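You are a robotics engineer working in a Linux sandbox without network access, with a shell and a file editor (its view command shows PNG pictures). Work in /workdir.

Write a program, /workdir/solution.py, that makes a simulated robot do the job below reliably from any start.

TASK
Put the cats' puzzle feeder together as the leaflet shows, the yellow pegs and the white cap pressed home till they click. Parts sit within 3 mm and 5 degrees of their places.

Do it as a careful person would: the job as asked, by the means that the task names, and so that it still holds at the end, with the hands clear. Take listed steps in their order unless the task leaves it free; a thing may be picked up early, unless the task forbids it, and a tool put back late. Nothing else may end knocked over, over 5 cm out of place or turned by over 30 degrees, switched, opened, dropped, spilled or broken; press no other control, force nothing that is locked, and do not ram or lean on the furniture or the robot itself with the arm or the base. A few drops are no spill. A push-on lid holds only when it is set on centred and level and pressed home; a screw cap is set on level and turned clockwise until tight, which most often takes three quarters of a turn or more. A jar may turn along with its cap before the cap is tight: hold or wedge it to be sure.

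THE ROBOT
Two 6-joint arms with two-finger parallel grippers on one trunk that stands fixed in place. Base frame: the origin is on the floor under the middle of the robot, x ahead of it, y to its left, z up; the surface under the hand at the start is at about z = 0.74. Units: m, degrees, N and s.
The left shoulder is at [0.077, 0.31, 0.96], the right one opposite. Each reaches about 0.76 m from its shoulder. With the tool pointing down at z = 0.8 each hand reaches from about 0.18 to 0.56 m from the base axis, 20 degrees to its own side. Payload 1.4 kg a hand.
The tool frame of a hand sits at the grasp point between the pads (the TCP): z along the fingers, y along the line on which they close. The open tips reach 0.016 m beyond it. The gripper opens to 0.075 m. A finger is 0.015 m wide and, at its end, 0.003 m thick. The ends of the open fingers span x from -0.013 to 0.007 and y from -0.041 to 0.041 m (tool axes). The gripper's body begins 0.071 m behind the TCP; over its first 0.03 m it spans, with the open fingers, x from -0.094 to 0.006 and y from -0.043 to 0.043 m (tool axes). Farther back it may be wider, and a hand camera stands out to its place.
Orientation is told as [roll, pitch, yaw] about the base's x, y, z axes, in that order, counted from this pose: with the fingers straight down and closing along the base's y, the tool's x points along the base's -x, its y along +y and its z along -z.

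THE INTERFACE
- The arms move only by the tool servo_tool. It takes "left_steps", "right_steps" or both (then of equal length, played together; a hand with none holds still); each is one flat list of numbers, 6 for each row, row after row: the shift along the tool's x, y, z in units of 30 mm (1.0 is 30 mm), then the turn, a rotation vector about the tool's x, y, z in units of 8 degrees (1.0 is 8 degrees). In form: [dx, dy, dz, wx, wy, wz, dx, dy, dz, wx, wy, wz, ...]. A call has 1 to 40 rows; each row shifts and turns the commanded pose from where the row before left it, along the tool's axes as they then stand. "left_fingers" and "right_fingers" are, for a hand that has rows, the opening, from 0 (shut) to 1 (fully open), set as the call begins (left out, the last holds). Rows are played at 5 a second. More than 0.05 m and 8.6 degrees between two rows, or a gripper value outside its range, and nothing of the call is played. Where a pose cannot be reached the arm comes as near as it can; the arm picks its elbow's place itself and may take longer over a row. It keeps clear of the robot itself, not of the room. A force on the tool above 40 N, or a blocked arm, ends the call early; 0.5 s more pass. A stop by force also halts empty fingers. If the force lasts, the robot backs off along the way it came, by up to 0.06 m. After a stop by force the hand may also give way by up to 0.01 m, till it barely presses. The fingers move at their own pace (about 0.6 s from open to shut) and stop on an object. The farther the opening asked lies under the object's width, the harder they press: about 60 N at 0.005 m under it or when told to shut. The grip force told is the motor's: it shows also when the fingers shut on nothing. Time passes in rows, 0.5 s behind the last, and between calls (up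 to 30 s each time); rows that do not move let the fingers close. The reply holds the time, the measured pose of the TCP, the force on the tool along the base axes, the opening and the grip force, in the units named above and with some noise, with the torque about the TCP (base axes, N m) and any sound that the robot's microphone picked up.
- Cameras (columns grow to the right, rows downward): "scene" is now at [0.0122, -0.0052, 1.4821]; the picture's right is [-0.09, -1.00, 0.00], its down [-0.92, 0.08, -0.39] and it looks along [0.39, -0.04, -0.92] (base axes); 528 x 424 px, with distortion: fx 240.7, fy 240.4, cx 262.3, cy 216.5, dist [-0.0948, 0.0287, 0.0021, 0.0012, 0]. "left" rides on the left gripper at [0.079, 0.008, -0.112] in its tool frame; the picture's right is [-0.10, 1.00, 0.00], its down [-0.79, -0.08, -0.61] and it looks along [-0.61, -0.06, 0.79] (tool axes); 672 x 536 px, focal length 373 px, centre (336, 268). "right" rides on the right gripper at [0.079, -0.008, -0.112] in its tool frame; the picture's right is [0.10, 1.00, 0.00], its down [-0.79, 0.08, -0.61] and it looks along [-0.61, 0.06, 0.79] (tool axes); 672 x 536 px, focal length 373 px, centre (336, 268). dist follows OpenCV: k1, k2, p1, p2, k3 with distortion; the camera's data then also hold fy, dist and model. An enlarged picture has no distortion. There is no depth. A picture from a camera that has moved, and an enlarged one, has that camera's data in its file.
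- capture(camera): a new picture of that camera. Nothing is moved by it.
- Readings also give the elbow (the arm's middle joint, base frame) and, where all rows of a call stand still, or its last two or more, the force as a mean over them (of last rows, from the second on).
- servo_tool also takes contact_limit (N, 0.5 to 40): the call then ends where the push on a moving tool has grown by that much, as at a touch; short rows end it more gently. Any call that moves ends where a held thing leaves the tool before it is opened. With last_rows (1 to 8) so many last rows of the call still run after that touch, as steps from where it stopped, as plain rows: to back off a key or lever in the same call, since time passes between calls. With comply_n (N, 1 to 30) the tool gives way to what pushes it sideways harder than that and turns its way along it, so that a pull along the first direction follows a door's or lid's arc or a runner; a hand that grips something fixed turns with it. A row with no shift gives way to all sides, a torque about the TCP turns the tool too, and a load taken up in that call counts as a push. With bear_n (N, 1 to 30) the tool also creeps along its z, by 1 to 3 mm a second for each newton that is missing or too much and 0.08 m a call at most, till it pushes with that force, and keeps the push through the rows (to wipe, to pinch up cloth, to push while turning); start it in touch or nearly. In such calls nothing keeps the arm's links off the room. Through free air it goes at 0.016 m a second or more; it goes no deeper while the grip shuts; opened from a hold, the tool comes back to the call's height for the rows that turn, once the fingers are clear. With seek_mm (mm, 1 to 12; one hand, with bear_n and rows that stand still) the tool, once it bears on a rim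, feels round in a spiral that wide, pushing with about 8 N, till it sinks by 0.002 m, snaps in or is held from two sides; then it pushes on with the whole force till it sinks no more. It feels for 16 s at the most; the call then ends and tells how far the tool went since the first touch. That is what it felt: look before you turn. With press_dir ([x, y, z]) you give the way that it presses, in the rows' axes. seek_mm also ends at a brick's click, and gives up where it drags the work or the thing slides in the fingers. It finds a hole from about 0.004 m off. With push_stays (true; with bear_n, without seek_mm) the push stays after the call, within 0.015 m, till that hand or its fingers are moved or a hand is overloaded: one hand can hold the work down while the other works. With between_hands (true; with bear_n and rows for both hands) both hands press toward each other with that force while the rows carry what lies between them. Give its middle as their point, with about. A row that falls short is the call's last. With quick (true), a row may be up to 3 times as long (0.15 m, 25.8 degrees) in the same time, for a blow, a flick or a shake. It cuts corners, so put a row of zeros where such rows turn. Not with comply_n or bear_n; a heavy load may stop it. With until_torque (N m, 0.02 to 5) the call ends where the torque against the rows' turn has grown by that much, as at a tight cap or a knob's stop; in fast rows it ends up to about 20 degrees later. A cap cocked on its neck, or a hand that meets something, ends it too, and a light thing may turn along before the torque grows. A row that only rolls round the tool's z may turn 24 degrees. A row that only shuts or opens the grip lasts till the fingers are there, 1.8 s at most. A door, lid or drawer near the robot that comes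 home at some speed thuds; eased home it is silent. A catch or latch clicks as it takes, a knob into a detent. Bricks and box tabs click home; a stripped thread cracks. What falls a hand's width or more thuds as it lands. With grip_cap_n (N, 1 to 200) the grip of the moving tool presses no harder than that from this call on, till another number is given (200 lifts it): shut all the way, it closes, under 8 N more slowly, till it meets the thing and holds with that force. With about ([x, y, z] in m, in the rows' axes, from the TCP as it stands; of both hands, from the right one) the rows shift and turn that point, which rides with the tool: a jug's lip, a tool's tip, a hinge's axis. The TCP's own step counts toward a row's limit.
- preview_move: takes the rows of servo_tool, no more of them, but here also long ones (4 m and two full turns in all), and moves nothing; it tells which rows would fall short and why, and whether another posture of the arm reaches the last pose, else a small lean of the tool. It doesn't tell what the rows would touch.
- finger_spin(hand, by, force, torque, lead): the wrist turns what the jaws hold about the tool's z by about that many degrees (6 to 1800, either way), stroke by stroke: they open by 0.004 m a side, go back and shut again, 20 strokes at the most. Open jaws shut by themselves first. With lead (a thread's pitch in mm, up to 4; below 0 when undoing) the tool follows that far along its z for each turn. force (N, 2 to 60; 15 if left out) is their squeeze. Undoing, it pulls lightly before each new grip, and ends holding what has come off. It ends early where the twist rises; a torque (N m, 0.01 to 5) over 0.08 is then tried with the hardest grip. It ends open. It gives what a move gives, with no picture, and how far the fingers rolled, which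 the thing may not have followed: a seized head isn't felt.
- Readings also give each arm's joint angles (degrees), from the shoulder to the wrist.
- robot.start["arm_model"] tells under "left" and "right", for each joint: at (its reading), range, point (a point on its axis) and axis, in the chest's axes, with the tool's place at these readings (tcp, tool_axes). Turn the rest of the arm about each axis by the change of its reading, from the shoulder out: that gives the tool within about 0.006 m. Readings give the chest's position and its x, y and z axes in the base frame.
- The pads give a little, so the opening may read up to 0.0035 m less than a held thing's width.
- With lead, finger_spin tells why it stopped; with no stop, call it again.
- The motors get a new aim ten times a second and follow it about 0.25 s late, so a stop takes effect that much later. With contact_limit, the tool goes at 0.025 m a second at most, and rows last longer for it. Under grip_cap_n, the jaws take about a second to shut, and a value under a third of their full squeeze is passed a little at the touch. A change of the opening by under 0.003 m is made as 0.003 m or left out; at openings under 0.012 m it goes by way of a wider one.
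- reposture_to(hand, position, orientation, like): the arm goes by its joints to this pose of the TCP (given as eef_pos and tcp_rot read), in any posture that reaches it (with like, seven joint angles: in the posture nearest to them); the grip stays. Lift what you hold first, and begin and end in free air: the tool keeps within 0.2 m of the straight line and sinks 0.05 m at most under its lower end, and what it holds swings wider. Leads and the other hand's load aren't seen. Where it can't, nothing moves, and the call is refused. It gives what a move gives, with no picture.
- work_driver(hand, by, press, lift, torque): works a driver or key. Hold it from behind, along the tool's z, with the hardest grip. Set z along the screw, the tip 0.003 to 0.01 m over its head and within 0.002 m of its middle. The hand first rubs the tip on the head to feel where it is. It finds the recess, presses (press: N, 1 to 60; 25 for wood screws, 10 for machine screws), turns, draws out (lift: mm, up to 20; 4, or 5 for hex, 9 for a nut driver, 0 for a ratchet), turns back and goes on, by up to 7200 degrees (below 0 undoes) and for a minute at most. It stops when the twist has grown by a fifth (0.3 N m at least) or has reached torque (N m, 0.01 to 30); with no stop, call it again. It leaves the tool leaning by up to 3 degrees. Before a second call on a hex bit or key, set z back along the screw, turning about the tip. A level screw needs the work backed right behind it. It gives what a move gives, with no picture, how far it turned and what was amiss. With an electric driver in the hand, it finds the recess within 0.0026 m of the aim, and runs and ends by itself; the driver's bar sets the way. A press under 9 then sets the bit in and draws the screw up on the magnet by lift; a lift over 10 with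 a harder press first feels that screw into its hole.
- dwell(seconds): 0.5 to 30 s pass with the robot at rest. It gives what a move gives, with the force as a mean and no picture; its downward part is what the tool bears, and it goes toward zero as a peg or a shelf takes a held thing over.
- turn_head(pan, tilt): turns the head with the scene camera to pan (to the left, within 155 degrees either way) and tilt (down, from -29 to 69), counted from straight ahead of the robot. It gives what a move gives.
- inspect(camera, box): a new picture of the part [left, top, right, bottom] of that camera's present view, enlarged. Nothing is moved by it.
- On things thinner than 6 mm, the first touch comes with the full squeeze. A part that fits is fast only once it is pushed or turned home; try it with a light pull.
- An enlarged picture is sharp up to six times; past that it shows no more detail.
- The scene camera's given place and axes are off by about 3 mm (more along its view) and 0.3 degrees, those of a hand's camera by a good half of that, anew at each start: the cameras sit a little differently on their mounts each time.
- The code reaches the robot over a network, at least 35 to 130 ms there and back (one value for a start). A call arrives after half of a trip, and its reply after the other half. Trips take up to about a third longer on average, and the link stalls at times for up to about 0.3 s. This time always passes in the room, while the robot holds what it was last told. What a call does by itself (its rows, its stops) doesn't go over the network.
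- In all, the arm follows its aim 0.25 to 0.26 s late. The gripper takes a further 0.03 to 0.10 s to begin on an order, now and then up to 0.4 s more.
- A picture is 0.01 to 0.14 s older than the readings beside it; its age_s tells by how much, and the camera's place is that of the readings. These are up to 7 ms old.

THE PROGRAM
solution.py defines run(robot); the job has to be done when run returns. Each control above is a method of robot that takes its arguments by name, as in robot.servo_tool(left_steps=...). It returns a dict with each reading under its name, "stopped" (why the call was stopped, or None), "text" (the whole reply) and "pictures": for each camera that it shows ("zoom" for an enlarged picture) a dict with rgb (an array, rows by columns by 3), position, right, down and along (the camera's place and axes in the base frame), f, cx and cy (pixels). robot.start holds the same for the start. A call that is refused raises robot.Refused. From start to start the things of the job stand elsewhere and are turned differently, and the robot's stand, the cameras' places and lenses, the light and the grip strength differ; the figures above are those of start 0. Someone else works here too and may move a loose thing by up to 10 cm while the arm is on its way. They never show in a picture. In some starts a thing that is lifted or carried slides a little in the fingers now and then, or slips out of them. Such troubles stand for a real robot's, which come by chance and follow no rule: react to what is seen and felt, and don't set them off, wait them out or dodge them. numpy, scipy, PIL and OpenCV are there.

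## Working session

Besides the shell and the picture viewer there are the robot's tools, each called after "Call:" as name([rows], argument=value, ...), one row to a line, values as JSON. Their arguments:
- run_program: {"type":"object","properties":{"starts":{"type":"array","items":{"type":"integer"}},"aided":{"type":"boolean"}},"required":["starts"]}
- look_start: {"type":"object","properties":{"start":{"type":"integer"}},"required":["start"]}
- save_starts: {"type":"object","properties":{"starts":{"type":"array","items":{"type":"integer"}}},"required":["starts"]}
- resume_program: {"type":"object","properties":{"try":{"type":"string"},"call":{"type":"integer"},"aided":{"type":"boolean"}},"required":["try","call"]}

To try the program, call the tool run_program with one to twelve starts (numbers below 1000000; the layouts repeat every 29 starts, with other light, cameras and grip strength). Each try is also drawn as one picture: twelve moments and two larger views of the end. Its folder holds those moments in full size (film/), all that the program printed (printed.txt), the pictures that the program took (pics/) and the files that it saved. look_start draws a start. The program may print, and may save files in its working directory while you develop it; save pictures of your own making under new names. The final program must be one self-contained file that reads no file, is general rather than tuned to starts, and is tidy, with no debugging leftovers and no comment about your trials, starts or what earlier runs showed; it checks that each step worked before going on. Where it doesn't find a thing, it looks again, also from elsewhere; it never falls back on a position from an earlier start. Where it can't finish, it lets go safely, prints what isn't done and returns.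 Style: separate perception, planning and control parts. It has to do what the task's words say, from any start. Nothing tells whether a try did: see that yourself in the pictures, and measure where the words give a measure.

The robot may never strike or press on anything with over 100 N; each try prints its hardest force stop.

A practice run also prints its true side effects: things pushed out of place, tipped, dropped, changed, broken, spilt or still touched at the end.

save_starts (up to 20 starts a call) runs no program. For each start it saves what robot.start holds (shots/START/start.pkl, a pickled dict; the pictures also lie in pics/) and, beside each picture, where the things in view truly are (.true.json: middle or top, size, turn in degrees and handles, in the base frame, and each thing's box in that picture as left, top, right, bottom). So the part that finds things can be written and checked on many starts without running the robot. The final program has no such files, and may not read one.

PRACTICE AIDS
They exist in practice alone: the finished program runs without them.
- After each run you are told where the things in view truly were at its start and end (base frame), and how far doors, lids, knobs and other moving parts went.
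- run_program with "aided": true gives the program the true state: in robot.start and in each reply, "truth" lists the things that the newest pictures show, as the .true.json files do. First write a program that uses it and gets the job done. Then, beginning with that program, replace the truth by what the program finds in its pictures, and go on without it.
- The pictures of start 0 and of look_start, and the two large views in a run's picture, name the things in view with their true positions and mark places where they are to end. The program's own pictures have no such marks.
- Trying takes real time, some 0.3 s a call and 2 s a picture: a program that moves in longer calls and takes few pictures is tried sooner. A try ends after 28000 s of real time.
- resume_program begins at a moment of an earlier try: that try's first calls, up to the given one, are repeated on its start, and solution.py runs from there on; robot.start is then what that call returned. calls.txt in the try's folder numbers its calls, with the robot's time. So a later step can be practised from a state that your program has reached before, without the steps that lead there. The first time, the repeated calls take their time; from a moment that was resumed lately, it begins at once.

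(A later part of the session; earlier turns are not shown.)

Call:
run_program(starts=[0])

```text
start 0: the program ran to its end; ended at 54 s after 66 calls; force stops 0; side effects: none; picture: runs/003_start0/film.png
truly, at the start (base frame, m): puzzle board middle [0.49, -0.049, 0.773], turned -135.0 degrees; treat cup middle [0.461, 0.209, 0.764], turned -170.0 degrees; cup lid middle [0.286, 0.275, 0.754], turned -71.0 degrees; treat cup middle [0.443, 0.411, 0.758], turned 97.0 degrees; cup lid middle [0.53, 0.317, 0.76], turned -90.0 degrees; treat cup middle [0.561, 0.416, 0.758], turned 158.0 degrees; cup lid middle [0.55, 0.248, 0.76], turned -10.0 degrees; paw tunnel middle [0.61, -0.42, 0.777], turned -90.0 degrees; paddle spinner middle [0.48, -0.457, 0.76], turned -135.0 degrees; puzzle peg middle [0.348, -0.347, 0.747], turned -165.0 degrees; puzzle peg middle [0.662, -0.327, 0.752], turned -74.0 degrees; puzzle peg middle [0.555, -0.393, 0.754], turned 95.0 degrees; puzzle peg middle [0.66, -0.359, 0.753], turned 56.0 degrees; axle cap middle [0.363, -0.426, 0.749], turned -146.0 degrees; cup board middle [0.53, 0.275, 0.743], turned -90.0 degrees; spinner board middle [0.53, -0.385, 0.75], turned -90.0 degrees
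truly, at the end (base frame, m): puzzle board middle [0.49, -0.049, 0.773], turned -135.0 degrees; treat cup middle [0.461, 0.209, 0.764], turned -170.0 degrees; cup lid middle [0.286, 0.275, 0.754], turned -71.0 degrees; treat cup middle [0.443, 0.411, 0.758], turned 97.0 degrees; cup lid middle [0.53, 0.317, 0.76], turned -90.0 degrees; treat cup middle [0.561, 0.416, 0.758], turned 158.0 degrees; cup lid middle [0.55, 0.248, 0.76], turned -10.0 degrees; paw tunnel middle [0.61, -0.42, 0.777], turned -90.0 degrees; paddle spinner middle [0.48, -0.457, 0.76], turned -135.0 degrees; puzzle peg middle [0.348, -0.347, 0.747], turned -165.0 degrees; puzzle peg middle [0.662, -0.327, 0.752], turned -74.0 degrees; puzzle peg middle [0.555, -0.393, 0.754], turned 95.0 degrees; puzzle peg middle [0.66, -0.359, 0.753], turned 56.0 degrees; axle cap middle [0.363, -0.426, 0.749], turned -146.0 degrees; spinner board middle [0.53, -0.385, 0.75], turned -90.0 degrees; cup board middle [0.53, 0.275, 0.743], turned -90.0 degrees
1, -0.1] [-0.2, 1.1, -0.3] [-9.4, 14.2, 0.0, 106.4, 59.4, 90.4, -9.3] []
50.3 None [0.3375, -0.3545, 0.9037] [-0.4, 0.1, -0.1] [-0.4, 0.4, -0.1] [-9.4, 14.2, 0.0, 106.2, 59.6, 90.4, -9.3] []
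51.1 None [0.3375, -0.3548, 0.9046] [-0.3, 0.2, -0.2] [-0.5, 0.3, -0.9] [-9.5, 14.1, 0.0, 106.0, 60.0, 90.4, -9.3] []
52.0 None [0.3372, -0.3544, 0.905] [-0.3, 0.3, -0.1] [0.0, -0.1, -1.7] [-9.4, 14.1, 0.0, 106.0, 60.1, 90.4, -9.3] []
52.8 None [0.3369, -0.3544, 0.9063] [-0.3, 0.2, -0.1] [0.9, 0.8, -1.0] [-9.5, 14.0, 0.0, 105.8, 60.4, 90.4, -9.3] []
right hand would fall short: row 1 (row 1: joint 4 at its end (1 is at the shoulder); short by 0.131 m and 0.0 degrees; no clear posture reaches the last pose from here) dict_keys(['stopped', 'text', 'right hand would fall short', 'pictures']) 0.1351149082183838
taken dict_keys(['stopped', 'text', 'taken', 'pictures']) 0.8799858093261719
2.98 times; it has an f, cx and cy of its own dict_keys(['stopped', 'text', '2.98 times; it has an f, cx and cy of its own', 'pictures']) 0.7146561145782471
{'position': array([ 0.2576, -0.3628,  1.0198]), 'right': array([-0.0976,  0.9952, -0.0064]), 'down': array([0.7891, 0.0813, 0.6088]), 'along': array([ 0.6064,  0.0544, -0.7933]), 'f': 1109.4, 'cx': 336.0, 'cy': 351.4, 'age_s': 0.052} (536, 672, 3)
time: 54.3
left_eef_pos: [0.2679, 0.4532, 0.965]
left_tcp_rot: [0.5, 0.4, 0.0]
left_force: [0.1, 0.3, 0.1]
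left_mean force: [0.16, -0.15, -0.07]
left_moment: [0.01, 0.03, 0.0]
left_grip_width: 0.075
left_grip_force: 0.1
left_joint angles: [-30.9, 5.1, 0.0, 102.7, 72.2, 90.7, -31.0]
left_elbow: [0.0971, 0.3222, 1.2229]
right_eef_pos: [0.337, -0.3545, 0.9063]
right_tcp_rot: [-0.3, 0.2, -0.1]
right_force: [0.3, -0.2, -0.8]
right_mean force: [0.06, 0.08, -0.45]
right_moment: [0.05, 0.0, -0.04]
right_grip_width: 0.075
right_grip_force: 0.1
right_joint angles: [-9.5, 14.0, 0.0, 105.8, 60.4, 90.4, -9.3]
right_elbow: [0.143, -0.3141, 1.2162]
chest position: [0.0001, 0.0001, 0.9599]
chest axes: [[1.0, 0.0, 0.0], [0.0, 1.0, 0.0], [0.0, 0.0, 1.0]]
head pan, tilt: [-5.1, 66.8] dict_keys(['stopped', 'text', 'time', 'left_eef_pos', 'left_tcp_rot', 'left_force', 'left_mean force', 'left_moment', 'left_grip_width', 'left_grip_force', 'left_joint angles', 'left_elbow', 'right_eef_pos', 'right_tcp_rot', 'right_force', 'right_mean force', 'right_moment', 'right_grip_width', 'right_grip_force', 'right_joint angles', 'right_elbow', 'chest position', 'chest axes', 'head pan, tilt', 'pictures']) 0.7518405914306641
```

```bash
cd /workdir; d=$(ls -d runs/* | tail -1); cat $d/printed.txt; ls $d/pics | wc -l
```

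```text
0.0 None [0.2523, -0.4696, 1.0208] [-0.8, 0.1, -0.1] [-0.6, 0.7, 0.3] [-35.3, 4.4, 0.0, 90.7, 84.5, 90.7, -35.2] ['scene', 'right', 'left']
<class 'list'> [0.2523, -0.4696, 1.0208] [-0.8, 0.1, -0.1] [-35.3, 4.4, 0.0, 90.7, 84.5, 90.7, -35.2]
0.5223050117492676
time: 0.8
left_eef_pos: [0.2678, 0.4532, 0.9649]
left_tcp_rot: [0.5, 0.4, -0.1]
left_force: [0.4, -0.4, 0.9]
left_mean force: [-0.18, 0.32, 0.22]
left_moment: [-0.02, 0.03, 0.0]
left_grip_width: 0.075
left_grip_force: 0.0
left_joint angles: [-30.9, 5.1, 0.0, 102.8, 72.2, 90.7, -31.0]
left_elbow: [0.0971, 0.3222, 1.2229]
right_eef_pos: [0.2523, -0.4696, 1.0208]
right_tcp_rot: [-0.8, 0.1, -0.1]
right_force: [0.3, 0.0, -0.6]
right_mean force: [-0.16, -0.22, 0.11]
right_moment: [0.01, 0.0, 0.04]
right_grip_width: 0.075
right_grip_force: 0.1
right_joint angles: [-35.3, 4.4, 0.0, 90.7, 84.5, 90.7, -35.2]
right_elbow: [0.0929, -0.3231, 1.223]
right joints allow a turn about the tool's z of: [160.0, -80.0]
chest position: [0.0001, 0.0001, 0.9599]
chest axes: [[1.0, 0.0, 0.0], [0.0, 1.0, 0.0], [0.0, 0.0, 1.0]]
head pan, tilt: [-5.1, 66.8]
dict_keys(['stopped', 'text', 'time', 'left_eef_pos', 'left_tcp_rot', 'left_force', 'left_mean force', 'left_moment', 'left_grip_width', 'left_grip_force', 'left_joint angles', 'left_elbow', 'right_eef_pos', 'right_tcp_rot', 'right_force', 'right_mean force', 'right_moment', 'right_grip_width', 'right_grip_force', 'right_joint angles', 'right_elbow', "right joints allow a turn about the tool's z of", 'chest position', 'chest axes', 'head pan, tilt', 'pictures'])
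0.8 None [0.2523, -0.4696, 1.0208] [-0.8, 0.1, -0.1] [0.3, 0.0, -0.6] [-35.3, 4.4, 0.0, 90.7, 84.5, 90.7, -35.2] []
1.6 None [0.2523, -0.4696, 1.0208] [-0.8, 0.1, -0.1] [-0.1, 0.4, -0.9] [-35.3, 4.4, 0.0, 90.7, 84.5, 90.7, -35.2] []
2.5 None [0.2523, -0.4696, 1.0208] [-0.8, 0.1, -0.1] [0.2, 0.3, 0.3] [-35.3, 4.4, 0.0, 90.7, 84.5, 90.7, -35.2] []
3.3 None [0.2523, -0.4696, 1.0208] [-0.8, 0.1, -0.1] [1.4, 0.3, -0.1] [-35.3, 4.4, 0.0, 90.7, 84.5, 90.7, -35.2] []
4.7 None [0.3414, -0.4703, 1.0182] [-0.9, -0.4, 0.1] [-1.2, -0.1, -0.5] [-27.4, 21.7, 0.0, 69.9, 87.7, 90.6, -27.4] []
5.5 None [0.3413, -0.4704, 1.0182] [-0.9, -0.4, 0.1] [-1.8, 0.3, -1.2] [-27.4, 21.7, 0.0, 69.9, 87.7, 90.6, -27.4] []
6.3 None [0.3413, -0.4704, 1.0182] [-0.9, -0.4, 0.1] [-1.2, 0.6, -0.8] [-27.4, 21.7, 0.0, 69.8, 87.7, 90.6, -27.4] []
7.8 None [0.3429, -0.3491, 1.0156] [-0.3, 0.0, 0.1] [2.0, -0.7, 1.0] [-8.4, 13.4, 0.0, 81.5, 85.1, 90.3, -8.5] []
9.2 None [0.3426, -0.3501, 0.8984] [-0.4, -0.5, 0.0] [1.7, -0.1, 1.5] [-8.6, 14.9, 0.0, 106.5, 58.1, 90.3, -8.6] []
10.0 None [0.3425, -0.35, 0.8985] [-0.4, -0.5, 0.0] [0.3, 0.7, 1.6] [-8.6, 14.8, 0.0, 106.5, 58.1, 90.3, -8.6] []
small steps y
10.8 None [0.3427, -0.3496, 0.8984] [-0.4, -0.5, 0.0] [0.5, 0.0, 1.4] [-8.5, 14.8, 0.0, 106.5, 58.1, 90.3, -8.5] []
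11.7 None [0.3427, -0.3494, 0.8984] [-0.4, -0.5, 0.1] [-0.3, -0.3, 0.4] [-8.4, 14.8, 0.0, 106.5, 58.1, 90.3, -8.5] []
12.5 None [0.3426, -0.3487, 0.898] [-0.4, -0.5, 0.0] [-0.2, 0.2, -0.9] [-8.3, 14.8, 0.0, 106.6, 58.0, 90.3, -8.4] []
13.3 None [0.3427, -0.3481, 0.898] [-0.4, -0.5, 0.0] [1.1, 0.4, -0.2] [-8.2, 14.8, 0.0, 106.6, 58.0, 90.3, -8.2] []
14.1 None [0.3429, -0.3467, 0.8978] [-0.3, -0.5, 0.0] [0.6, -0.7, 0.5] [-8.0, 14.9, 0.0, 106.6, 58.0, 90.3, -8.0] []
14.9 None [0.3428, -0.346, 0.8977] [-0.3, -0.5, 0.0] [0.4, 0.4, 1.1] [-7.9, 14.9, 0.0, 106.6, 58.0, 90.3, -7.9] []
15.8 None [0.3429, -0.3445, 0.8978] [-0.3, -0.5, 0.0] [0.5, -0.3, 0.3] [-7.6, 14.9, 0.0, 106.6, 58.0, 90.3, -7.6] []
16.6 None [0.3432, -0.3438, 0.8978] [-0.3, -0.5, 0.0] [1.0, -1.0, 0.6] [-7.5, 14.9, 0.0, 106.6, 58.0, 90.3, -7.5] []
17.4 None [0.343, -0.3444, 0.8978] [-0.3, -0.5, -0.1] [-0.1, 0.1, -0.5] [-7.6, 14.9, 0.0, 106.6, 58.0, 90.3, -7.5] []
18.2 None [0.343, -0.3446, 0.8978] [-0.3, -0.4, -0.1] [-0.1, -0.4, 0.4] [-7.6, 14.9, 0.0, 106.6, 58.0, 90.3, -7.5] []
19.1 None [0.3429, -0.3453, 0.8977] [-0.3, -0.4, -0.1] [-0.3, 0.6, -0.9] [-7.8, 14.9, 0.0, 106.6, 58.0, 90.3, -7.7] []
19.9 None [0.3426, -0.3461, 0.8974] [-0.3, -0.4, -0.1] [-0.6, -0.3, 0.5] [-7.9, 14.9, 0.0, 106.6, 58.0, 90.3, -7.7] []
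20.7 None [0.3428, -0.3472, 0.8975] [-0.4, -0.4, -0.1] [-1.6, 1.1, 0.1] [-8.1, 14.9, 0.0, 106.6, 58.0, 90.3, -7.9] []
21.5 None [0.3427, -0.3477, 0.8975] [-0.4, -0.4, -0.1] [-0.6, 0.5, -0.3] [-8.2, 14.9, 0.0, 106.6, 58.0, 90.3, -8.0] []
22.4 None [0.3423, -0.3494, 0.8974] [-0.4, -0.4, -0.1] [-0.9, 1.2, 0.4] [-8.5, 14.9, 0.0, 106.6, 58.0, 90.3, -8.3] []
23.2 None [0.342, -0.3504, 0.8973] [-0.4, -0.4, -0.1] [-1.1, 0.2, 0.5] [-8.6, 14.9, 0.0, 106.6, 58.0, 90.3, -8.5] []
24.0 None [0.3417, -0.3513, 0.8975] [-0.4, -0.4, -0.1] [-1.1, 0.8, 0.0] [-8.8, 14.9, 0.0, 106.6, 58.0, 90.3, -8.7] []
24.8 None [0.3418, -0.3521, 0.8973] [-0.4, -0.4, -0.1] [-0.7, 0.5, -0.4] [-8.9, 14.9, 0.0, 106.6, 58.0, 90.3, -8.8] []
25.7 None [0.3415, -0.3529, 0.8973] [-0.4, -0.4, -0.1] [-0.5, -0.4, 0.9] [-9.1, 14.9, 0.0, 106.6, 58.0, 90.3, -9.0] []
26.5 None [0.342, -0.3543, 0.8973] [-0.4, -0.3, -0.1] [-0.6, 1.2, -1.5] [-9.3, 15.1, 0.0, 106.4, 58.1, 90.3, -9.2] []
small steps x
27.3 None [0.3426, -0.3542, 0.8976] [-0.4, -0.3, -0.1] [-1.0, 0.1, -0.8] [-9.3, 15.1, 0.0, 106.3, 58.1, 90.3, -9.2] []
28.1 None [0.3441, -0.3544, 0.8976] [-0.4, -0.3, -0.1] [-1.1, 0.6, 0.4] [-9.3, 15.5, 0.0, 105.9, 58.3, 90.3, -9.2] []
28.9 None [0.3443, -0.3546, 0.8973] [-0.4, -0.2, -0.1] [-2.8, 0.9, -1.9] [-9.3, 15.7, 0.0, 105.7, 58.3, 90.3, -9.2] []
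29.8 None [0.3459, -0.3548, 0.8972] [-0.4, -0.3, -0.1] [-0.7, 0.6, -0.7] [-9.3, 15.9, 0.0, 105.4, 58.3, 90.3, -9.2] []
30.6 None [0.3464, -0.3547, 0.8976] [-0.4, -0.3, -0.1] [-1.5, 0.0, -0.8] [-9.3, 16.0, 0.0, 105.2, 58.4, 90.3, -9.2] []
31.4 None [0.3473, -0.3546, 0.8969] [-0.4, -0.2, 0.0] [-4.0, 0.4, -0.8] [-9.2, 16.3, 0.0, 105.0, 58.4, 90.3, -9.2] []
32.2 None [0.3492, -0.3543, 0.8977] [-0.4, -0.4, 0.1] [2.2, -0.8, 0.2] [-9.1, 16.5, 0.0, 104.5, 58.6, 90.3, -9.1] []
33.1 None [0.3495, -0.3548, 0.8972] [-0.4, -0.2, 0.0] [-0.5, 0.7, -0.4] [-9.2, 16.7, 0.0, 104.4, 58.5, 90.3, -9.2] []
33.9 None [0.3498, -0.3552, 0.8976] [-0.4, -0.3, 0.0] [0.3, 0.4, -0.7] [-9.2, 16.7, 0.0, 104.4, 58.6, 90.3, -9.2] []
34.7 None [0.3495, -0.3553, 0.8973] [-0.4, -0.3, -0.1] [1.1, 0.6, 0.7] [-9.3, 16.7, 0.0, 104.4, 58.6, 90.3, -9.2] []
35.5 None [0.348, -0.3549, 0.8966] [-0.4, -0.1, -0.1] [0.9, 1.0, -0.7] [-9.3, 16.6, 0.0, 104.7, 58.6, 90.3, -9.2] []
36.3 None [0.3472, -0.3549, 0.8961] [-0.4, -0.1, -0.1] [4.0, -0.4, -0.8] [-9.3, 16.5, 0.0, 105.0, 58.4, 90.3, -9.2] []
37.2 None [0.3461, -0.3548, 0.8962] [-0.3, 0.0, -0.1] [1.8, -0.1, 0.0] [-9.3, 16.3, 0.0, 105.2, 58.4, 90.3, -9.2] []
38.0 None [0.345, -0.3548, 0.8963] [-0.3, 0.0, -0.1] [0.3, -0.8, 0.1] [-9.3, 16.1, 0.0, 105.4, 58.4, 90.3, -9.2] []
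38.8 None [0.3427, -0.3546, 0.8959] [-0.3, 0.1, -0.1] [4.4, -0.3, 0.6] [-9.3, 15.7, 0.0, 106.1, 58.2, 90.3, -9.2] []
39.6 None [0.3427, -0.3544, 0.8958] [-0.3, 0.1, -0.1] [1.8, -1.1, 0.8] [-9.3, 15.7, 0.0, 106.1, 58.2, 90.3, -9.2] []
40.5 None [0.3415, -0.3541, 0.896] [-0.3, 0.1, -0.1] [1.3, 0.1, 0.2] [-9.3, 15.5, 0.0, 106.4, 58.2, 90.3, -9.2] []
41.3 None [0.3403, -0.3542, 0.896] [-0.3, 0.1, -0.1] [1.3, 0.0, 0.4] [-9.3, 15.2, 0.0, 106.7, 58.1, 90.4, -9.2] []
42.1 None [0.3393, -0.3544, 0.8962] [-0.3, 0.1, 0.0] [-2.3, -0.7, -0.8] [-9.3, 15.0, 0.0, 106.9, 58.1, 90.4, -9.3] []
42.9 None [0.3385, -0.3545, 0.8965] [-0.4, 0.0, -0.1] [2.7, -0.4, 0.2] [-9.5, 14.7, 0.0, 107.2, 58.0, 90.4, -9.3] []
small steps z
43.7 None [0.3385, -0.3545, 0.8965] [-0.4, 0.0, -0.1] [1.1, 0.2, 0.0] [-9.5, 14.7, 0.0, 107.2, 58.1, 90.4, -9.3] []
44.6 None [0.3381, -0.3545, 0.8968] [-0.4, 0.1, -0.1] [0.9, 0.2, -0.9] [-9.5, 14.7, 0.0, 107.2, 58.2, 90.4, -9.3] []
45.4 None [0.3373, -0.3544, 0.8979] [-0.3, 0.1, -0.1] [0.7, 0.0, 0.2] [-9.5, 14.5, 0.0, 107.2, 58.4, 90.4, -9.3] []
46.2 None [0.3375, -0.3546, 0.8989] [-0.3, 0.1, -0.1] [-0.1, 0.4, -0.4] [-9.4, 14.5, 0.0, 106.9, 58.6, 90.4, -9.3] []
47.0 None [0.338, -0.3545, 0.8999] [-0.3, 0.1, -0.1] [0.6, -0.7, -1.0] [-9.5, 14.5, 0.0, 106.7, 58.8, 90.4, -9.3] []
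47.9 None [0.3376, -0.3546, 0.9006] [-0.4, 0.0, -0.1] [0.1, -0.2, 0.0] [-9.5, 14.3, 0.0, 106.7, 59.0, 90.4, -9.3] []
48.7 None [0.3379, -0.3545, 0.9019] [-0.4, 0.0, -0.1] [-1.2, 1.2, -1.4] [-9.5, 14.3, 0.0, 106.4, 59.2, 90.4, -9.3] []
49.5 None [0.3372, -0.3541, 0.9027] [-0.4, 0.1, -0.1] [-0.2, 1.1, -0.3] [-9.4, 14.2, 0.0, 106.4, 59.4, 90.4, -9.3] []
50.3 None [0.3375, -0.3545, 0.9037] [-0.4, 0.1, -0.1] [-0.4, 0.4, -0.1] [-9.4, 14.2, 0.0, 106.2, 59.6, 90.4, -9.3] []
51.1 None [0.3375, -0.3548, 0.9046] [-0.3, 0.2, -0.2] [-0.5, 0.3, -0.9] [-9.5, 14.1, 0.0, 106.0, 60.0, 90.4, -9.3] []
52.0 None [0.3372, -0.3544, 0.905] [-0.3, 0.3, -0.1] [0.0, -0.1, -1.7] [-9.4, 14.1, 0.0, 106.0, 60.1, 90.4, -9.3] []
52.8 None [0.3369, -0.3544, 0.9063] [-0.3, 0.2, -0.1] [0.9, 0.8, -1.0] [-9.5, 14.0, 0.0, 105.8, 60.4, 90.4, -9.3] []
right hand would fall short: row 1 (row 1: joint 4 at its end (1 is at the shoulder); short by 0.131 m and 0.0 degrees; no clear posture reaches the last pose from here) dict_keys(['stopped', 'text', 'right hand would fall short', 'pictures']) 0.1351149082183838
taken dict_keys(['stopped', 'text', 'taken', 'pictures']) 0.8799858093261719
2.98 times; it has an f, cx and cy of its own dict_keys(['stopped', 'text', '2.98 times; it has an f, cx and cy of its own', 'pictures']) 0.7146561145782471
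{'position': array([ 0.2576, -0.3628,  1.0198]), 'right': array([-0.0976,  0.9952, -0.0064]), 'down': array([0.7891, 0.0813, 0.6088]), 'along': array([ 0.6064,  0.0544, -0.7933]), 'f': 1109.4, 'cx': 336.0, 'cy': 351.4, 'age_s': 0.052} (536, 672, 3)
time: 54.3
left_eef_pos: [0.2679, 0.4532, 0.965]
left_tcp_rot: [0.5, 0.4, 0.0]
left_force: [0.1, 0.3, 0.1]
left_mean force: [0.16, -0.15, -0.07]
left_moment: [0.01, 0.03, 0.0]
left_grip_width: 0.075
left_grip_force: 0.1
left_joint angles: [-30.9, 5.1, 0.0, 102.7, 72.2, 90.7, -31.0]
left_elbow: [0.0971, 0.3222, 1.2229]
right_eef_pos: [0.337, -0.3545, 0.9063]
right_tcp_rot: [-0.3, 0.2, -0.1]
right_force: [0.3, -0.2, -0.8]
right_mean force: [0.06, 0.08, -0.45]
right_moment: [0.05, 0.0, -0.04]
right_grip_width: 0.075
right_grip_force: 0.1
right_joint angles: [-9.5, 14.0, 0.0, 105.8, 60.4, 90.4, -9.3]
right_elbow: [0.143, -0.3141, 1.2162]
chest position: [0.0001, 0.0001, 0.9599]
chest axes: [[1.0, 0.0, 0.0], [0.0, 1.0, 0.0], [0.0, 0.0, 1.0]]
head pan, tilt: [-5.1, 66.8] dict_keys(['stopped', 'text', 'time', 'left_eef_pos', 'left_tcp_rot', 'left_force', 'left_mean force', 'left_moment', 'left_grip_width', 'left_grip_force', 'left_joint angles', 'left_elbow', 'right_eef_pos', 'right_tcp_rot', 'right_force', 'right_mean force', 'right_moment', 'right_grip_width', 'right_grip_force', 'right_joint angles', 'right_elbow', 'chest position', 'chest axes', 'head pan, tilt', 'pictures']) 0.7518405914306641
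10
```

```bash
mkdir -p /workdir/dev && cd /workdir/dev && cat > kin.py <<'EOF'
import numpy as np, cv2, pickle, time
from scipy.spatial.transform import Rotation as Rot

DOWN = np.diag([-1.0, 1.0, -1.0])
def rot(axis, deg):
    axis=np.asarray(axis,float)
    return cv2.Rodrigues(axis/np.linalg.norm(axis)*np.radians(deg))[0]
def rx(d): return rot([1,0,0],d)
def ry(d): return rot([0,1,0],d)
def rz(d): return rot([0,0,1],d)
def pose(R,p):
    T=np.eye(4); T[:3,:3]=R; T[:3,3]=p; return T
def inv(T):
    return pose(T[:3,:3].T,-T[:3,:3].T@T[:3,3])
def rvec(R): return Rot.from_matrix(R).as_rotvec()
def read_pose(r,h):
    a=r[h+'_tcp_rot']
    return pose(rz(a[2])@ry(a[1])@rx(a[0])@DOWN, r[h+'_eef_pos'])
SIDE={'left':1,'right':-1}
UP,FORE,BEND,L5,L7,OFF=0.264,0.2522,13.76,0.074,0.166,0.045
LIM=np.array([[-148,148],[-88,118],[2,175],[-88,88],[-88,88],[-118,118]],float)
def joints(r,h):
    a=r[h+'_joint angles']; s=SIDE[h]
    return np.array([-s*a[0],a[1],a[3],a[4],s*(a[5]-90),s*a[6]])
def fk(q,h):
    R=rz(q[0]); p=np.array([0.06,0.3*SIDE[h],0.96])+R@[0.02,0,0]
    p=p+R@ry(q[1])@[0,0,UP]
    p=p+R@ry(q[1]+q[2]-BEND)@[0,0,FORE]
    R=R@ry(q[1]+q[2]+q[3]-180)
    p=p+R@[0,0,-L5]
    R=R@rx(q[4])@rz(q[5])@DOWN
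    return pose(R,p+R@[OFF,0,L7])
def ik(T,h):
    R=T[:3,:3]; w=T[:3,3]-R@[OFF,0,L7]-[0.06,0.3*SIDE[h],0.96]
    q0=np.degrees(np.arctan2(w[1],w[0]))
    M=rz(-q0)@R@DOWN
    q4=np.degrees(np.arcsin(-M[1,2])); pitch=np.degrees(np.arctan2(M[0,2],M[2,2])); q5=np.degrees(np.arctan2(M[1,0],M[1,1]))
    u=np.hypot(w[0],w[1])-0.02+L5*np.sin(np.radians(pitch)); v=w[2]+L5*np.cos(np.radians(pitch))
    c=(u*u+v*v-UP**2-FORE**2)/(2*UP*FORE)
    if abs(c)>0.999: return None
    e=np.arccos(c)
    q1=np.degrees(np.arctan2(u,v)-np.arctan2(FORE*np.sin(e),UP+FORE*np.cos(e)))
    q2=np.degrees(e)+BEND
    q=np.array([q0,q1,q2,pitch+180-q1-q2,q4,q5])
    if np.any(q<LIM[:,0]) or np.any(q>LIM[:,1]): return None
    return q
def rows_between(poses):
    out=[]
    for A,B in zip(poses[:-1],poses[1:]):
        D=inv(A)@B
        out+=list(D[:3,3]/0.03)+list(np.degrees(rvec(D[:3,:3]))/8)
    return [float(x) for x in out]
class Arm:
    def __init__(s,robot,h):
        s.robot=robot; s.h=h; s.r=robot.start
    @property
    def T(s): return read_pose(s.r,s.h)
    @property
    def q(s): return joints(s.r,s.h)
    def play(s,poses,fingers=None,**kw):
        rows=rows_between(poses)
        for i in range(0,len(rows),240):
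            a={s.h+'_steps':rows[i:i+240]}
            if fingers is not None: a[s.h+'_fingers']=fingers
            s.r=s.robot.servo_tool(**a,**kw)
            if s.r['stopped']: break
        return s.r
    def line(s,T,step=0.03,**kw):
        A=s.T; d=T[:3,3]-A[:3,3]; w=rvec(A[:3,:3].T@T[:3,:3])
        n=int(max(1,np.ceil(np.linalg.norm(d)/step),np.ceil(np.degrees(np.linalg.norm(w))/7)))
        return s.play([pose(A[:3,:3]@cv2.Rodrigues(w*k/n)[0],A[:3,3]+d*k/n) for k in range(n+1)],**kw)
    def swing(s,q1,**kw):
        q0=ik(s.T,s.h)
        if q0 is None: q0=s.q
        n=1
        while True:
            P=[fk(q0+(q1-q0)*k/n,s.h) for k in range(n+1)]
            a=np.array(rows_between(P)).reshape(-1,6)
            if np.linalg.norm(a[:,:3],axis=1).max()<1.3 and np.linalg.norm(a[:,3:],axis=1).max()<1: break
            n+=1
        return s.play(P,**kw)
    def grip(s,w,n=3,**kw):
        return s.play([s.T]*(n+1),fingers=w/0.075,**kw)
def tool_R(yaw,tilt,spin=0):
    return rz(yaw)@ry(-tilt)@rz(spin)@DOWN
CAM={'left':np.array([0.079,0.008,-0.112]),'right':np.array([0.079,-0.008,-0.112])}
EOF
python3 - <<'EOF'
from kin import *
for s in range(0,15,2):
    st=pickle.load(open(f'../shots/{s}/start.pkl','rb'))
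    for h in ('left','right'):
        T=read_pose(st,h); q=joints(st,h); F=fk(q,h)
        p=st['pictures'][h]
        C=pose(np.stack([p['right'],p['down'],p['along']],1),p['position'])
        X=inv(T)@C
        print(s,h,np.round((F[:3,3]-T[:3,3])*1000,1),np.round(np.degrees(rvec(F[:3,:3]@T[:3,:3].T)),1),np.round(ik(T,h)-q,1), np.round(X[:3,3]*1000,1), np.round(np.degrees(rvec(X[:3,:3])),2), p['f'])
EOF
```

```text
0 left [-0.9 -0.3  0.2] [-0.  -0.  -0.1] [-0.   0.2 -0.2 -0.   0.   0.1] [  79.7    6.5 -113.6] [-28.44 -31.39  91.67] 372.6
0 right [-0.8 -0.3  0.5] [-0. -0. -0.] [ 0.1  0.1 -0.  -0.1 -0.  -0.1] [  79.9   -9.4 -113. ] [-30.54 -27.71  80.98] 372.6
2 left [-1.  -0.2  0.5] [-0.1 -0.1  0. ] [-0.1  0.2 -0.1 -0.1  0.1  0.1] [  79.3    6.9 -113. ] [-28.38 -31.42  91.82] 372.6
2 right [-1.2  0.1  0.7] [-0. -0. -0.] [ 0.1  0.3 -0.2 -0.1  0.  -0.1] [  79.7   -8.6 -113. ] [-30.49 -27.71  81.18] 372.6
4 left [-1.3  0.1  0.3] [-0.  0. -0.] [ 0.   0.3 -0.3 -0.   0.  -0. ] [  80.4    7.7 -113.4] [-28.48 -31.33  91.8 ] 372.6
4 right [-1.1  0.2  0.1] [-0.1  0.  -0. ] [ 0.   0.2 -0.2 -0.   0.1 -0. ] [  81.    -8.1 -113. ] [-30.59 -27.75  81.13] 372.6
6 left [-1.3 -0.3  0.5] [-0.  0. -0.] [ 0.1  0.2 -0.2 -0.1  0.  -0.1] [  78.3    6.5 -113.4] [-28.41 -31.31  91.79] 372.6
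6 right [-0.9 -0.1  0.6] [-0.  -0.1 -0. ] [ 0.1  0.3 -0.1 -0.  -0.  -0.1] [  78.1   -9.2 -113. ] [-30.6  -27.71  81.17] 372.6
8 left [-0.9 -0.1  0.4] [-0.1 -0.1  0. ] [ 0.1  0.3 -0.2  0.   0.  -0.1] [  77.8    7.8 -113.2] [-28.48 -31.37  91.72] 372.6
8 right [-0.6 -0.1  0.4] [-0.  -0.1  0.1] [ 0.1  0.2 -0.1  0.  -0.  -0.2] [  77.1   -7.7 -112.8] [-30.59 -27.65  81.04] 372.6
10 left [-1.4 -0.2  0.2] [-0.   0.1  0. ] [-0.1  0.2 -0.2 -0.1 -0.   0.1] [  79.7    8.9 -113.4] [-28.44 -31.25  91.72] 372.6
10 right [-0.8 -0.2  0.7] [-0.  -0.1  0.1] [ 0.1  0.2 -0.  -0.1 -0.  -0.2] [  79.7   -6.5 -113. ] [-30.64 -27.58  81.01] 372.6
12 left [-1.1 -0.1  0.5] [ 0.  -0.   0.1] [-0.1  0.2 -0.2 -0.1 -0.  -0. ] [  80.6    7.5 -113.7] [-28.45 -31.34  91.71] 372.6
12 right [-1.1 -0.4  0.1] [-0. -0. -0.] [ 0.   0.3 -0.3  0.1  0.  -0. ] [  81.3   -7.6 -113. ] [-30.61 -27.74  81.02] 372.6
14 left [-0.9  0.3 -0. ] [-0.  -0.1  0. ] [ 0.   0.3 -0.3  0.1 -0.  -0. ] [  79.2    9.5 -113. ] [-28.45 -31.51  91.79] 372.6
14 right [-1.3 -0.1  0.5] [-0.  -0.  -0.1] [ 0.1  0.3 -0.2 -0.1  0.  -0. ] [  78.4   -5.4 -113. ] [-30.59 -27.85  81.16] 372.6
```

```bash
cd /workdir/dev && sed -i 's/0.074,0.166,0.045/0.074,0.1664,0.044/' kin.py && python3 - <<'EOF'
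from kin import *
rows=[]
for s in range(0,15):
    st=pickle.load(open(f'../shots/{s}/start.pkl','rb'))
    im=st['pictures']['right']['rgb']
    a=im[195:245,215:265]; b=im[212:262,410:460]; c=im[385:435,300:350]
    rows.append(np.vstack([cv2.resize(x,None,fx=2,fy=2,interpolation=cv2.INTER_NEAREST) for x in (a,b,c)]))
M=np.hstack(rows)
for y in (32,132,232): M[y,::3]=(255,0,0)
M[::3,50::100]=(255,0,0)
cv2.imwrite('../v/m.png',M[...,::-1])
EOF
```

```text
(no output)
```

View /workdir/v/m.png

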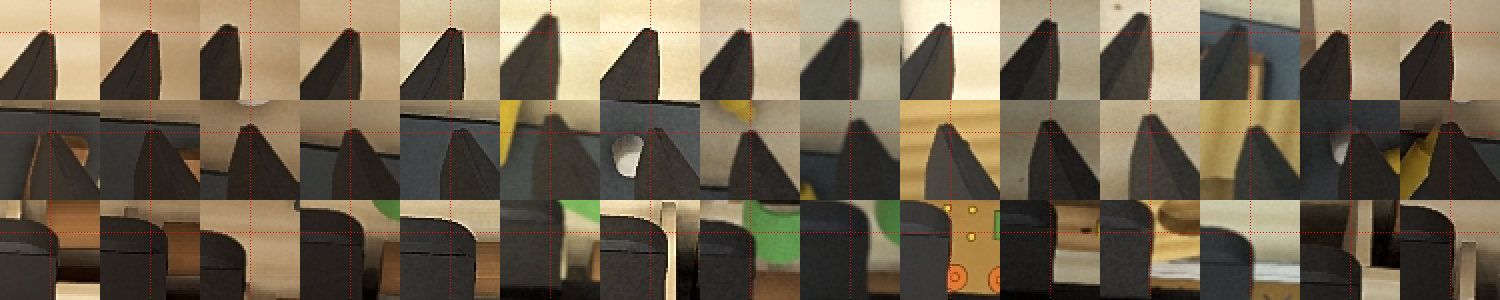

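```bash
cd /workdir/dev && cat > e1.py <<'EOF'
LOG=[]
def snap(robot,arm,tag,cam=None,box=None):
    cam=cam or arm.h
    r=robot.inspect(camera=cam,box=box) if box else robot.capture(camera=cam)
    p=r['pictures']['zoom' if box else cam]
    LOG.append(dict(tag=tag,h=arm.h,r={k:v for k,v in arm.r.items() if k not in('pictures',)},pic=p))
    return p
def proj(p,X):
    d=np.asarray(X)-p['position']; z=d@p['along']; x=d@p['right']/z; y=d@p['down']/z
    if 'dist' in p:
        k=p['dist']; r2=x*x+y*y; s=1+k[0]*r2+k[1]*r2*r2; x*=s;y*=s
    return np.array([p['cx']+p['f']*x,p['cy']+p['f']*y])
def zoom(robot,arm,sc,X,tag,w=88):
    u=proj(sc,X); h=w*424/528
    l=min(max(u[0]-w/2,0),528-w); t=min(max(u[1]-h/2,0),424-h)
    return snap(robot,arm,tag,'scene',[int(l),int(t),int(l+w),int(t+h)])
def run(robot):
    A={h:Arm(robot,h) for h in SIDE}
    sc=robot.start['pictures']['scene']
    tr=robot.start['truth']
    B=[t for t in tr if t['name']=='puzzle board'][0]; c=np.array(B['centre']); c[2]=0.765
    zoom(robot,A['right'],sc,c,'board',130)
    for t in tr:
        if t['name'] in('paw tunnel','paddle spinner','axle cap'): zoom(robot,A['right'],sc,t['centre'],t['name'])
    for h in ('right','left'):
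        a=A[h]; home=a.q
        head=np.degrees(np.arctan2(c[1]-0.3*SIDE[h],c[0]-0.06))
        for tilt,spin,back,up,side in [(0,0,.04,.12,0),(20,0,0,.12,0),(45,0,-.03,.12,0),(45,0,-.08,.09,0),(20,45,0,.12,0),(20,90,0,.12,0),(20,-45,0,.12,0),(20,-90,0,.12,0),(20,0,0,.12,25),(20,0,0,.12,-25),(0,0,.1,.1,0),(-20,0,.14,.1,0),(20,0,0,.12,0)]:
            R=rz(head)@rx(side)@ry(-tilt)@rz(spin)@DOWN
            p=c+rz(head)@[-back,0,up]
            q=ik(pose(R,p),h)
            if q is None: print('no',h,tilt,spin); continue
            a.swing(q); a.line(pose(R,p))
            snap(robot,a,'view')
            if h=='right' and (spin in(90,-90) or tilt==45):
                zoom(robot,a,sc,p-R[:,2]*0.07,'grip',150)
        a.swing(home)
    pickle.dump((LOG,tr),open('log.pkl','wb'))
EOF
cat kin.py e1.py > ../solution.py
```

```text
(no output)
```

Call:
run_program(starts=[0,7], aided=true)

```text
start 0: the program ran to its end; ended at 74 s after 70 calls; force stops 0; side effects: none; picture: runs/004_start0/film.png
truly, at the start (base frame, m): puzzle board middle [0.49, -0.049, 0.773], turned -135.0 degrees; treat cup middle [0.461, 0.209, 0.764], turned -170.0 degrees; cup lid middle [0.286, 0.275, 0.754], turned -71.0 degrees; treat cup middle [0.443, 0.411, 0.758], turned 97.0 degrees; cup lid middle [0.53, 0.317, 0.76], turned -90.0 degrees; treat cup middle [0.561, 0.416, 0.758], turned 158.0 degrees; cup lid middle [0.55, 0.248, 0.76], turned -10.0 degrees; paw tunnel middle [0.61, -0.42, 0.777], turned -90.0 degrees; paddle spinner middle [0.48, -0.457, 0.76], turned -135.0 degrees; puzzle peg middle [0.348, -0.347, 0.747], turned -165.0 degrees; puzzle peg middle [0.662, -0.327, 0.752], turned -74.0 degrees; puzzle peg middle [0.555, -0.393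, 0.754], turned 95.0 degrees; puzzle peg middle [0.66, -0.359, 0.753], turned 56.0 degrees; axle cap middle [0.363, -0.426, 0.749], turned -146.0 degrees; cup board middle [0.53, 0.275, 0.743], turned -90.0 degrees; spinner board middle [0.53, -0.385, 0.75], turned -90.0 degrees
truly, at the end (base frame, m): puzzle board middle [0.49, -0.049, 0.773], turned -135.0 degrees; treat cup middle [0.461, 0.209, 0.764], turned -170.0 degrees; cup lid middle [0.286, 0.275, 0.754], turned -71.0 degrees; treat cup middle [0.443, 0.411, 0.758], turned 97.0 degrees; cup lid middle [0.53, 0.317, 0.76], turned -90.0 degrees; treat cup middle [0.561, 0.416, 0.758], turned 158.0 degrees; cup lid middle [0.55, 0.248, 0.76], turned -10.0 degrees; paw tunnel middle [0.61, -0.42, 0.777], turned -90.0 degrees; paddle spinner middle [0.48, -0.457, 0.76], turned -135.0 degrees; puzzle peg middle [0.348, -0.347, 0.747], turned -165.0 degrees; puzzle peg middle [0.662, -0.327, 0.752], turned -74.0 degrees; puzzle peg middle [0.555, -0.393, 0.754], turned 95.0 degrees; puzzle peg middle [0.66, -0.359, 0.753], turned 56.0 degrees; axle cap middle [0.363, -0.426, 0.749], turned -146.0 degrees; cup board middle [0.53, 0.275, 0.743], turned -90.0 degrees; spinner board middle [0.53, -0.385, 0.75], turned -90.0 degrees
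no left 0 0
no left 20 0
no left 20 0
no left 20 0
no left -20 0
no left 20 0

start 7: the program ran to its end; ended at 81 s after 82 calls; force stops 0; side effects: none; picture: runs/004_start7/film.png
truly, at the start (base frame, m): puzzle board middle [0.445, -0.057, 0.773], turned 98.0 degrees; treat cup middle [0.464, 0.19, 0.763], turned 66.0 degrees; cup lid middle [0.311, 0.385, 0.754], turned -152.0 degrees; treat cup middle [0.468, 0.3, 0.764], turned 86.0 degrees; cup lid middle [0.585, 0.401, 0.754], turned -103.0 degrees; treat cup middle [0.617, 0.249, 0.764], turned 159.0 degrees; cup lid middle [0.506, 0.424, 0.754], turned 106.0 degrees; paw tunnel middle [0.62, -0.424, 0.777], turned -86.0 degrees; paddle spinner middle [0.526, -0.431, 0.76], turned -41.0 degrees; puzzle peg middle [0.34, -0.381, 0.747], turned 137.0 degrees; puzzle peg middle [0.505, -0.345, 0.777], turned 4.0 degrees; puzzle peg middle [0.658, -0.487, 0.747], turned -88.0 degrees; puzzle peg middle [0.641, -0.364, 0.753], turned 98.0 degrees; axle cap middle [0.394, -0.407, 0.749], turned -132.0 degrees; spinner board middle [0.538, -0.395, 0.75], turned -86.0 degrees; cup board middle [0.53, 0.275, 0.743], turned -90.0 degrees
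truly, at the end (base frame, m): puzzle board middle [0.445, -0.057, 0.773], turned 98.0 degrees; treat cup middle [0.464, 0.19, 0.763], turned 66.0 degrees; cup lid middle [0.311, 0.385, 0.754], turned -152.0 degrees; treat cup middle [0.468, 0.3, 0.764], turned 86.0 degrees; cup lid middle [0.585, 0.401, 0.754], turned -103.0 degrees; treat cup middle [0.617, 0.249, 0.764], turned 159.0 degrees; cup lid middle [0.506, 0.424, 0.754], turned 106.0 degrees; paw tunnel middle [0.62, -0.424, 0.777], turned -86.0 degrees; paddle spinner middle [0.526, -0.431, 0.76], turned -41.0 degrees; puzzle peg middle [0.34, -0.381, 0.747], turned 137.0 degrees; puzzle peg middle [0.505, -0.345, 0.777], turned 4.0 degrees; puzzle peg middle [0.658, -0.487, 0.747], turned -88.0 degrees; puzzle peg middle [0.641, -0.364, 0.753], turned 98.0 degrees; axle cap middle [0.394, -0.407, 0.749], turned -132.0 degrees; spinner board middle [0.538, -0.395, 0.75], turned -86.0 degrees; cup board middle [0.53, 0.275, 0.743], turned -90.0 degrees
no left 0 0
no left -20 0
```

```bash
cd /workdir/dev && ls ../runs/004_start0 && cat > vis.py <<'EOF'
import numpy as np,cv2
def montage(ims,cols,name='m',scale=1.0,labels=None):
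    ims=[cv2.resize(i,None,fx=scale,fy=scale,interpolation=cv2.INTER_AREA if scale<1 else cv2.INTER_CUBIC) for i in ims]
    H=max(i.shape[0] for i in ims); W=max(i.shape[1] for i in ims)
    rows=(len(ims)+cols-1)//cols
    M=np.zeros((rows*H,cols*W,3),np.uint8)
    for k,i in enumerate(ims):
        if i.ndim==2: i=np.dstack([i]*3)
        y,x=(k//cols)*H,(k%cols)*W
        M[y:y+i.shape[0],x:x+i.shape[1]]=i
        cv2.putText(M,str(labels[k] if labels else k),(x+3,y+16),0,0.5,(255,0,0),2)
    cv2.imwrite(f'/workdir/v/{name}.png',M[...,::-1])
EOF
python3 - <<'EOF'
from kin import *; from vis import *
L,tr=pickle.load(open('../runs/004_start0/log.pkl','rb'))
montage([l['pic']['rgb'] for l in L if l['tag']!='view'],3,'m')
montage([l['pic']['rgb'] for l in L if l['tag']=='view'][:12],4,'m2',0.6)
EOF
```

```text
calls.txt
film
film.png
log.pkl
pics
printed.txt
solution.py
```

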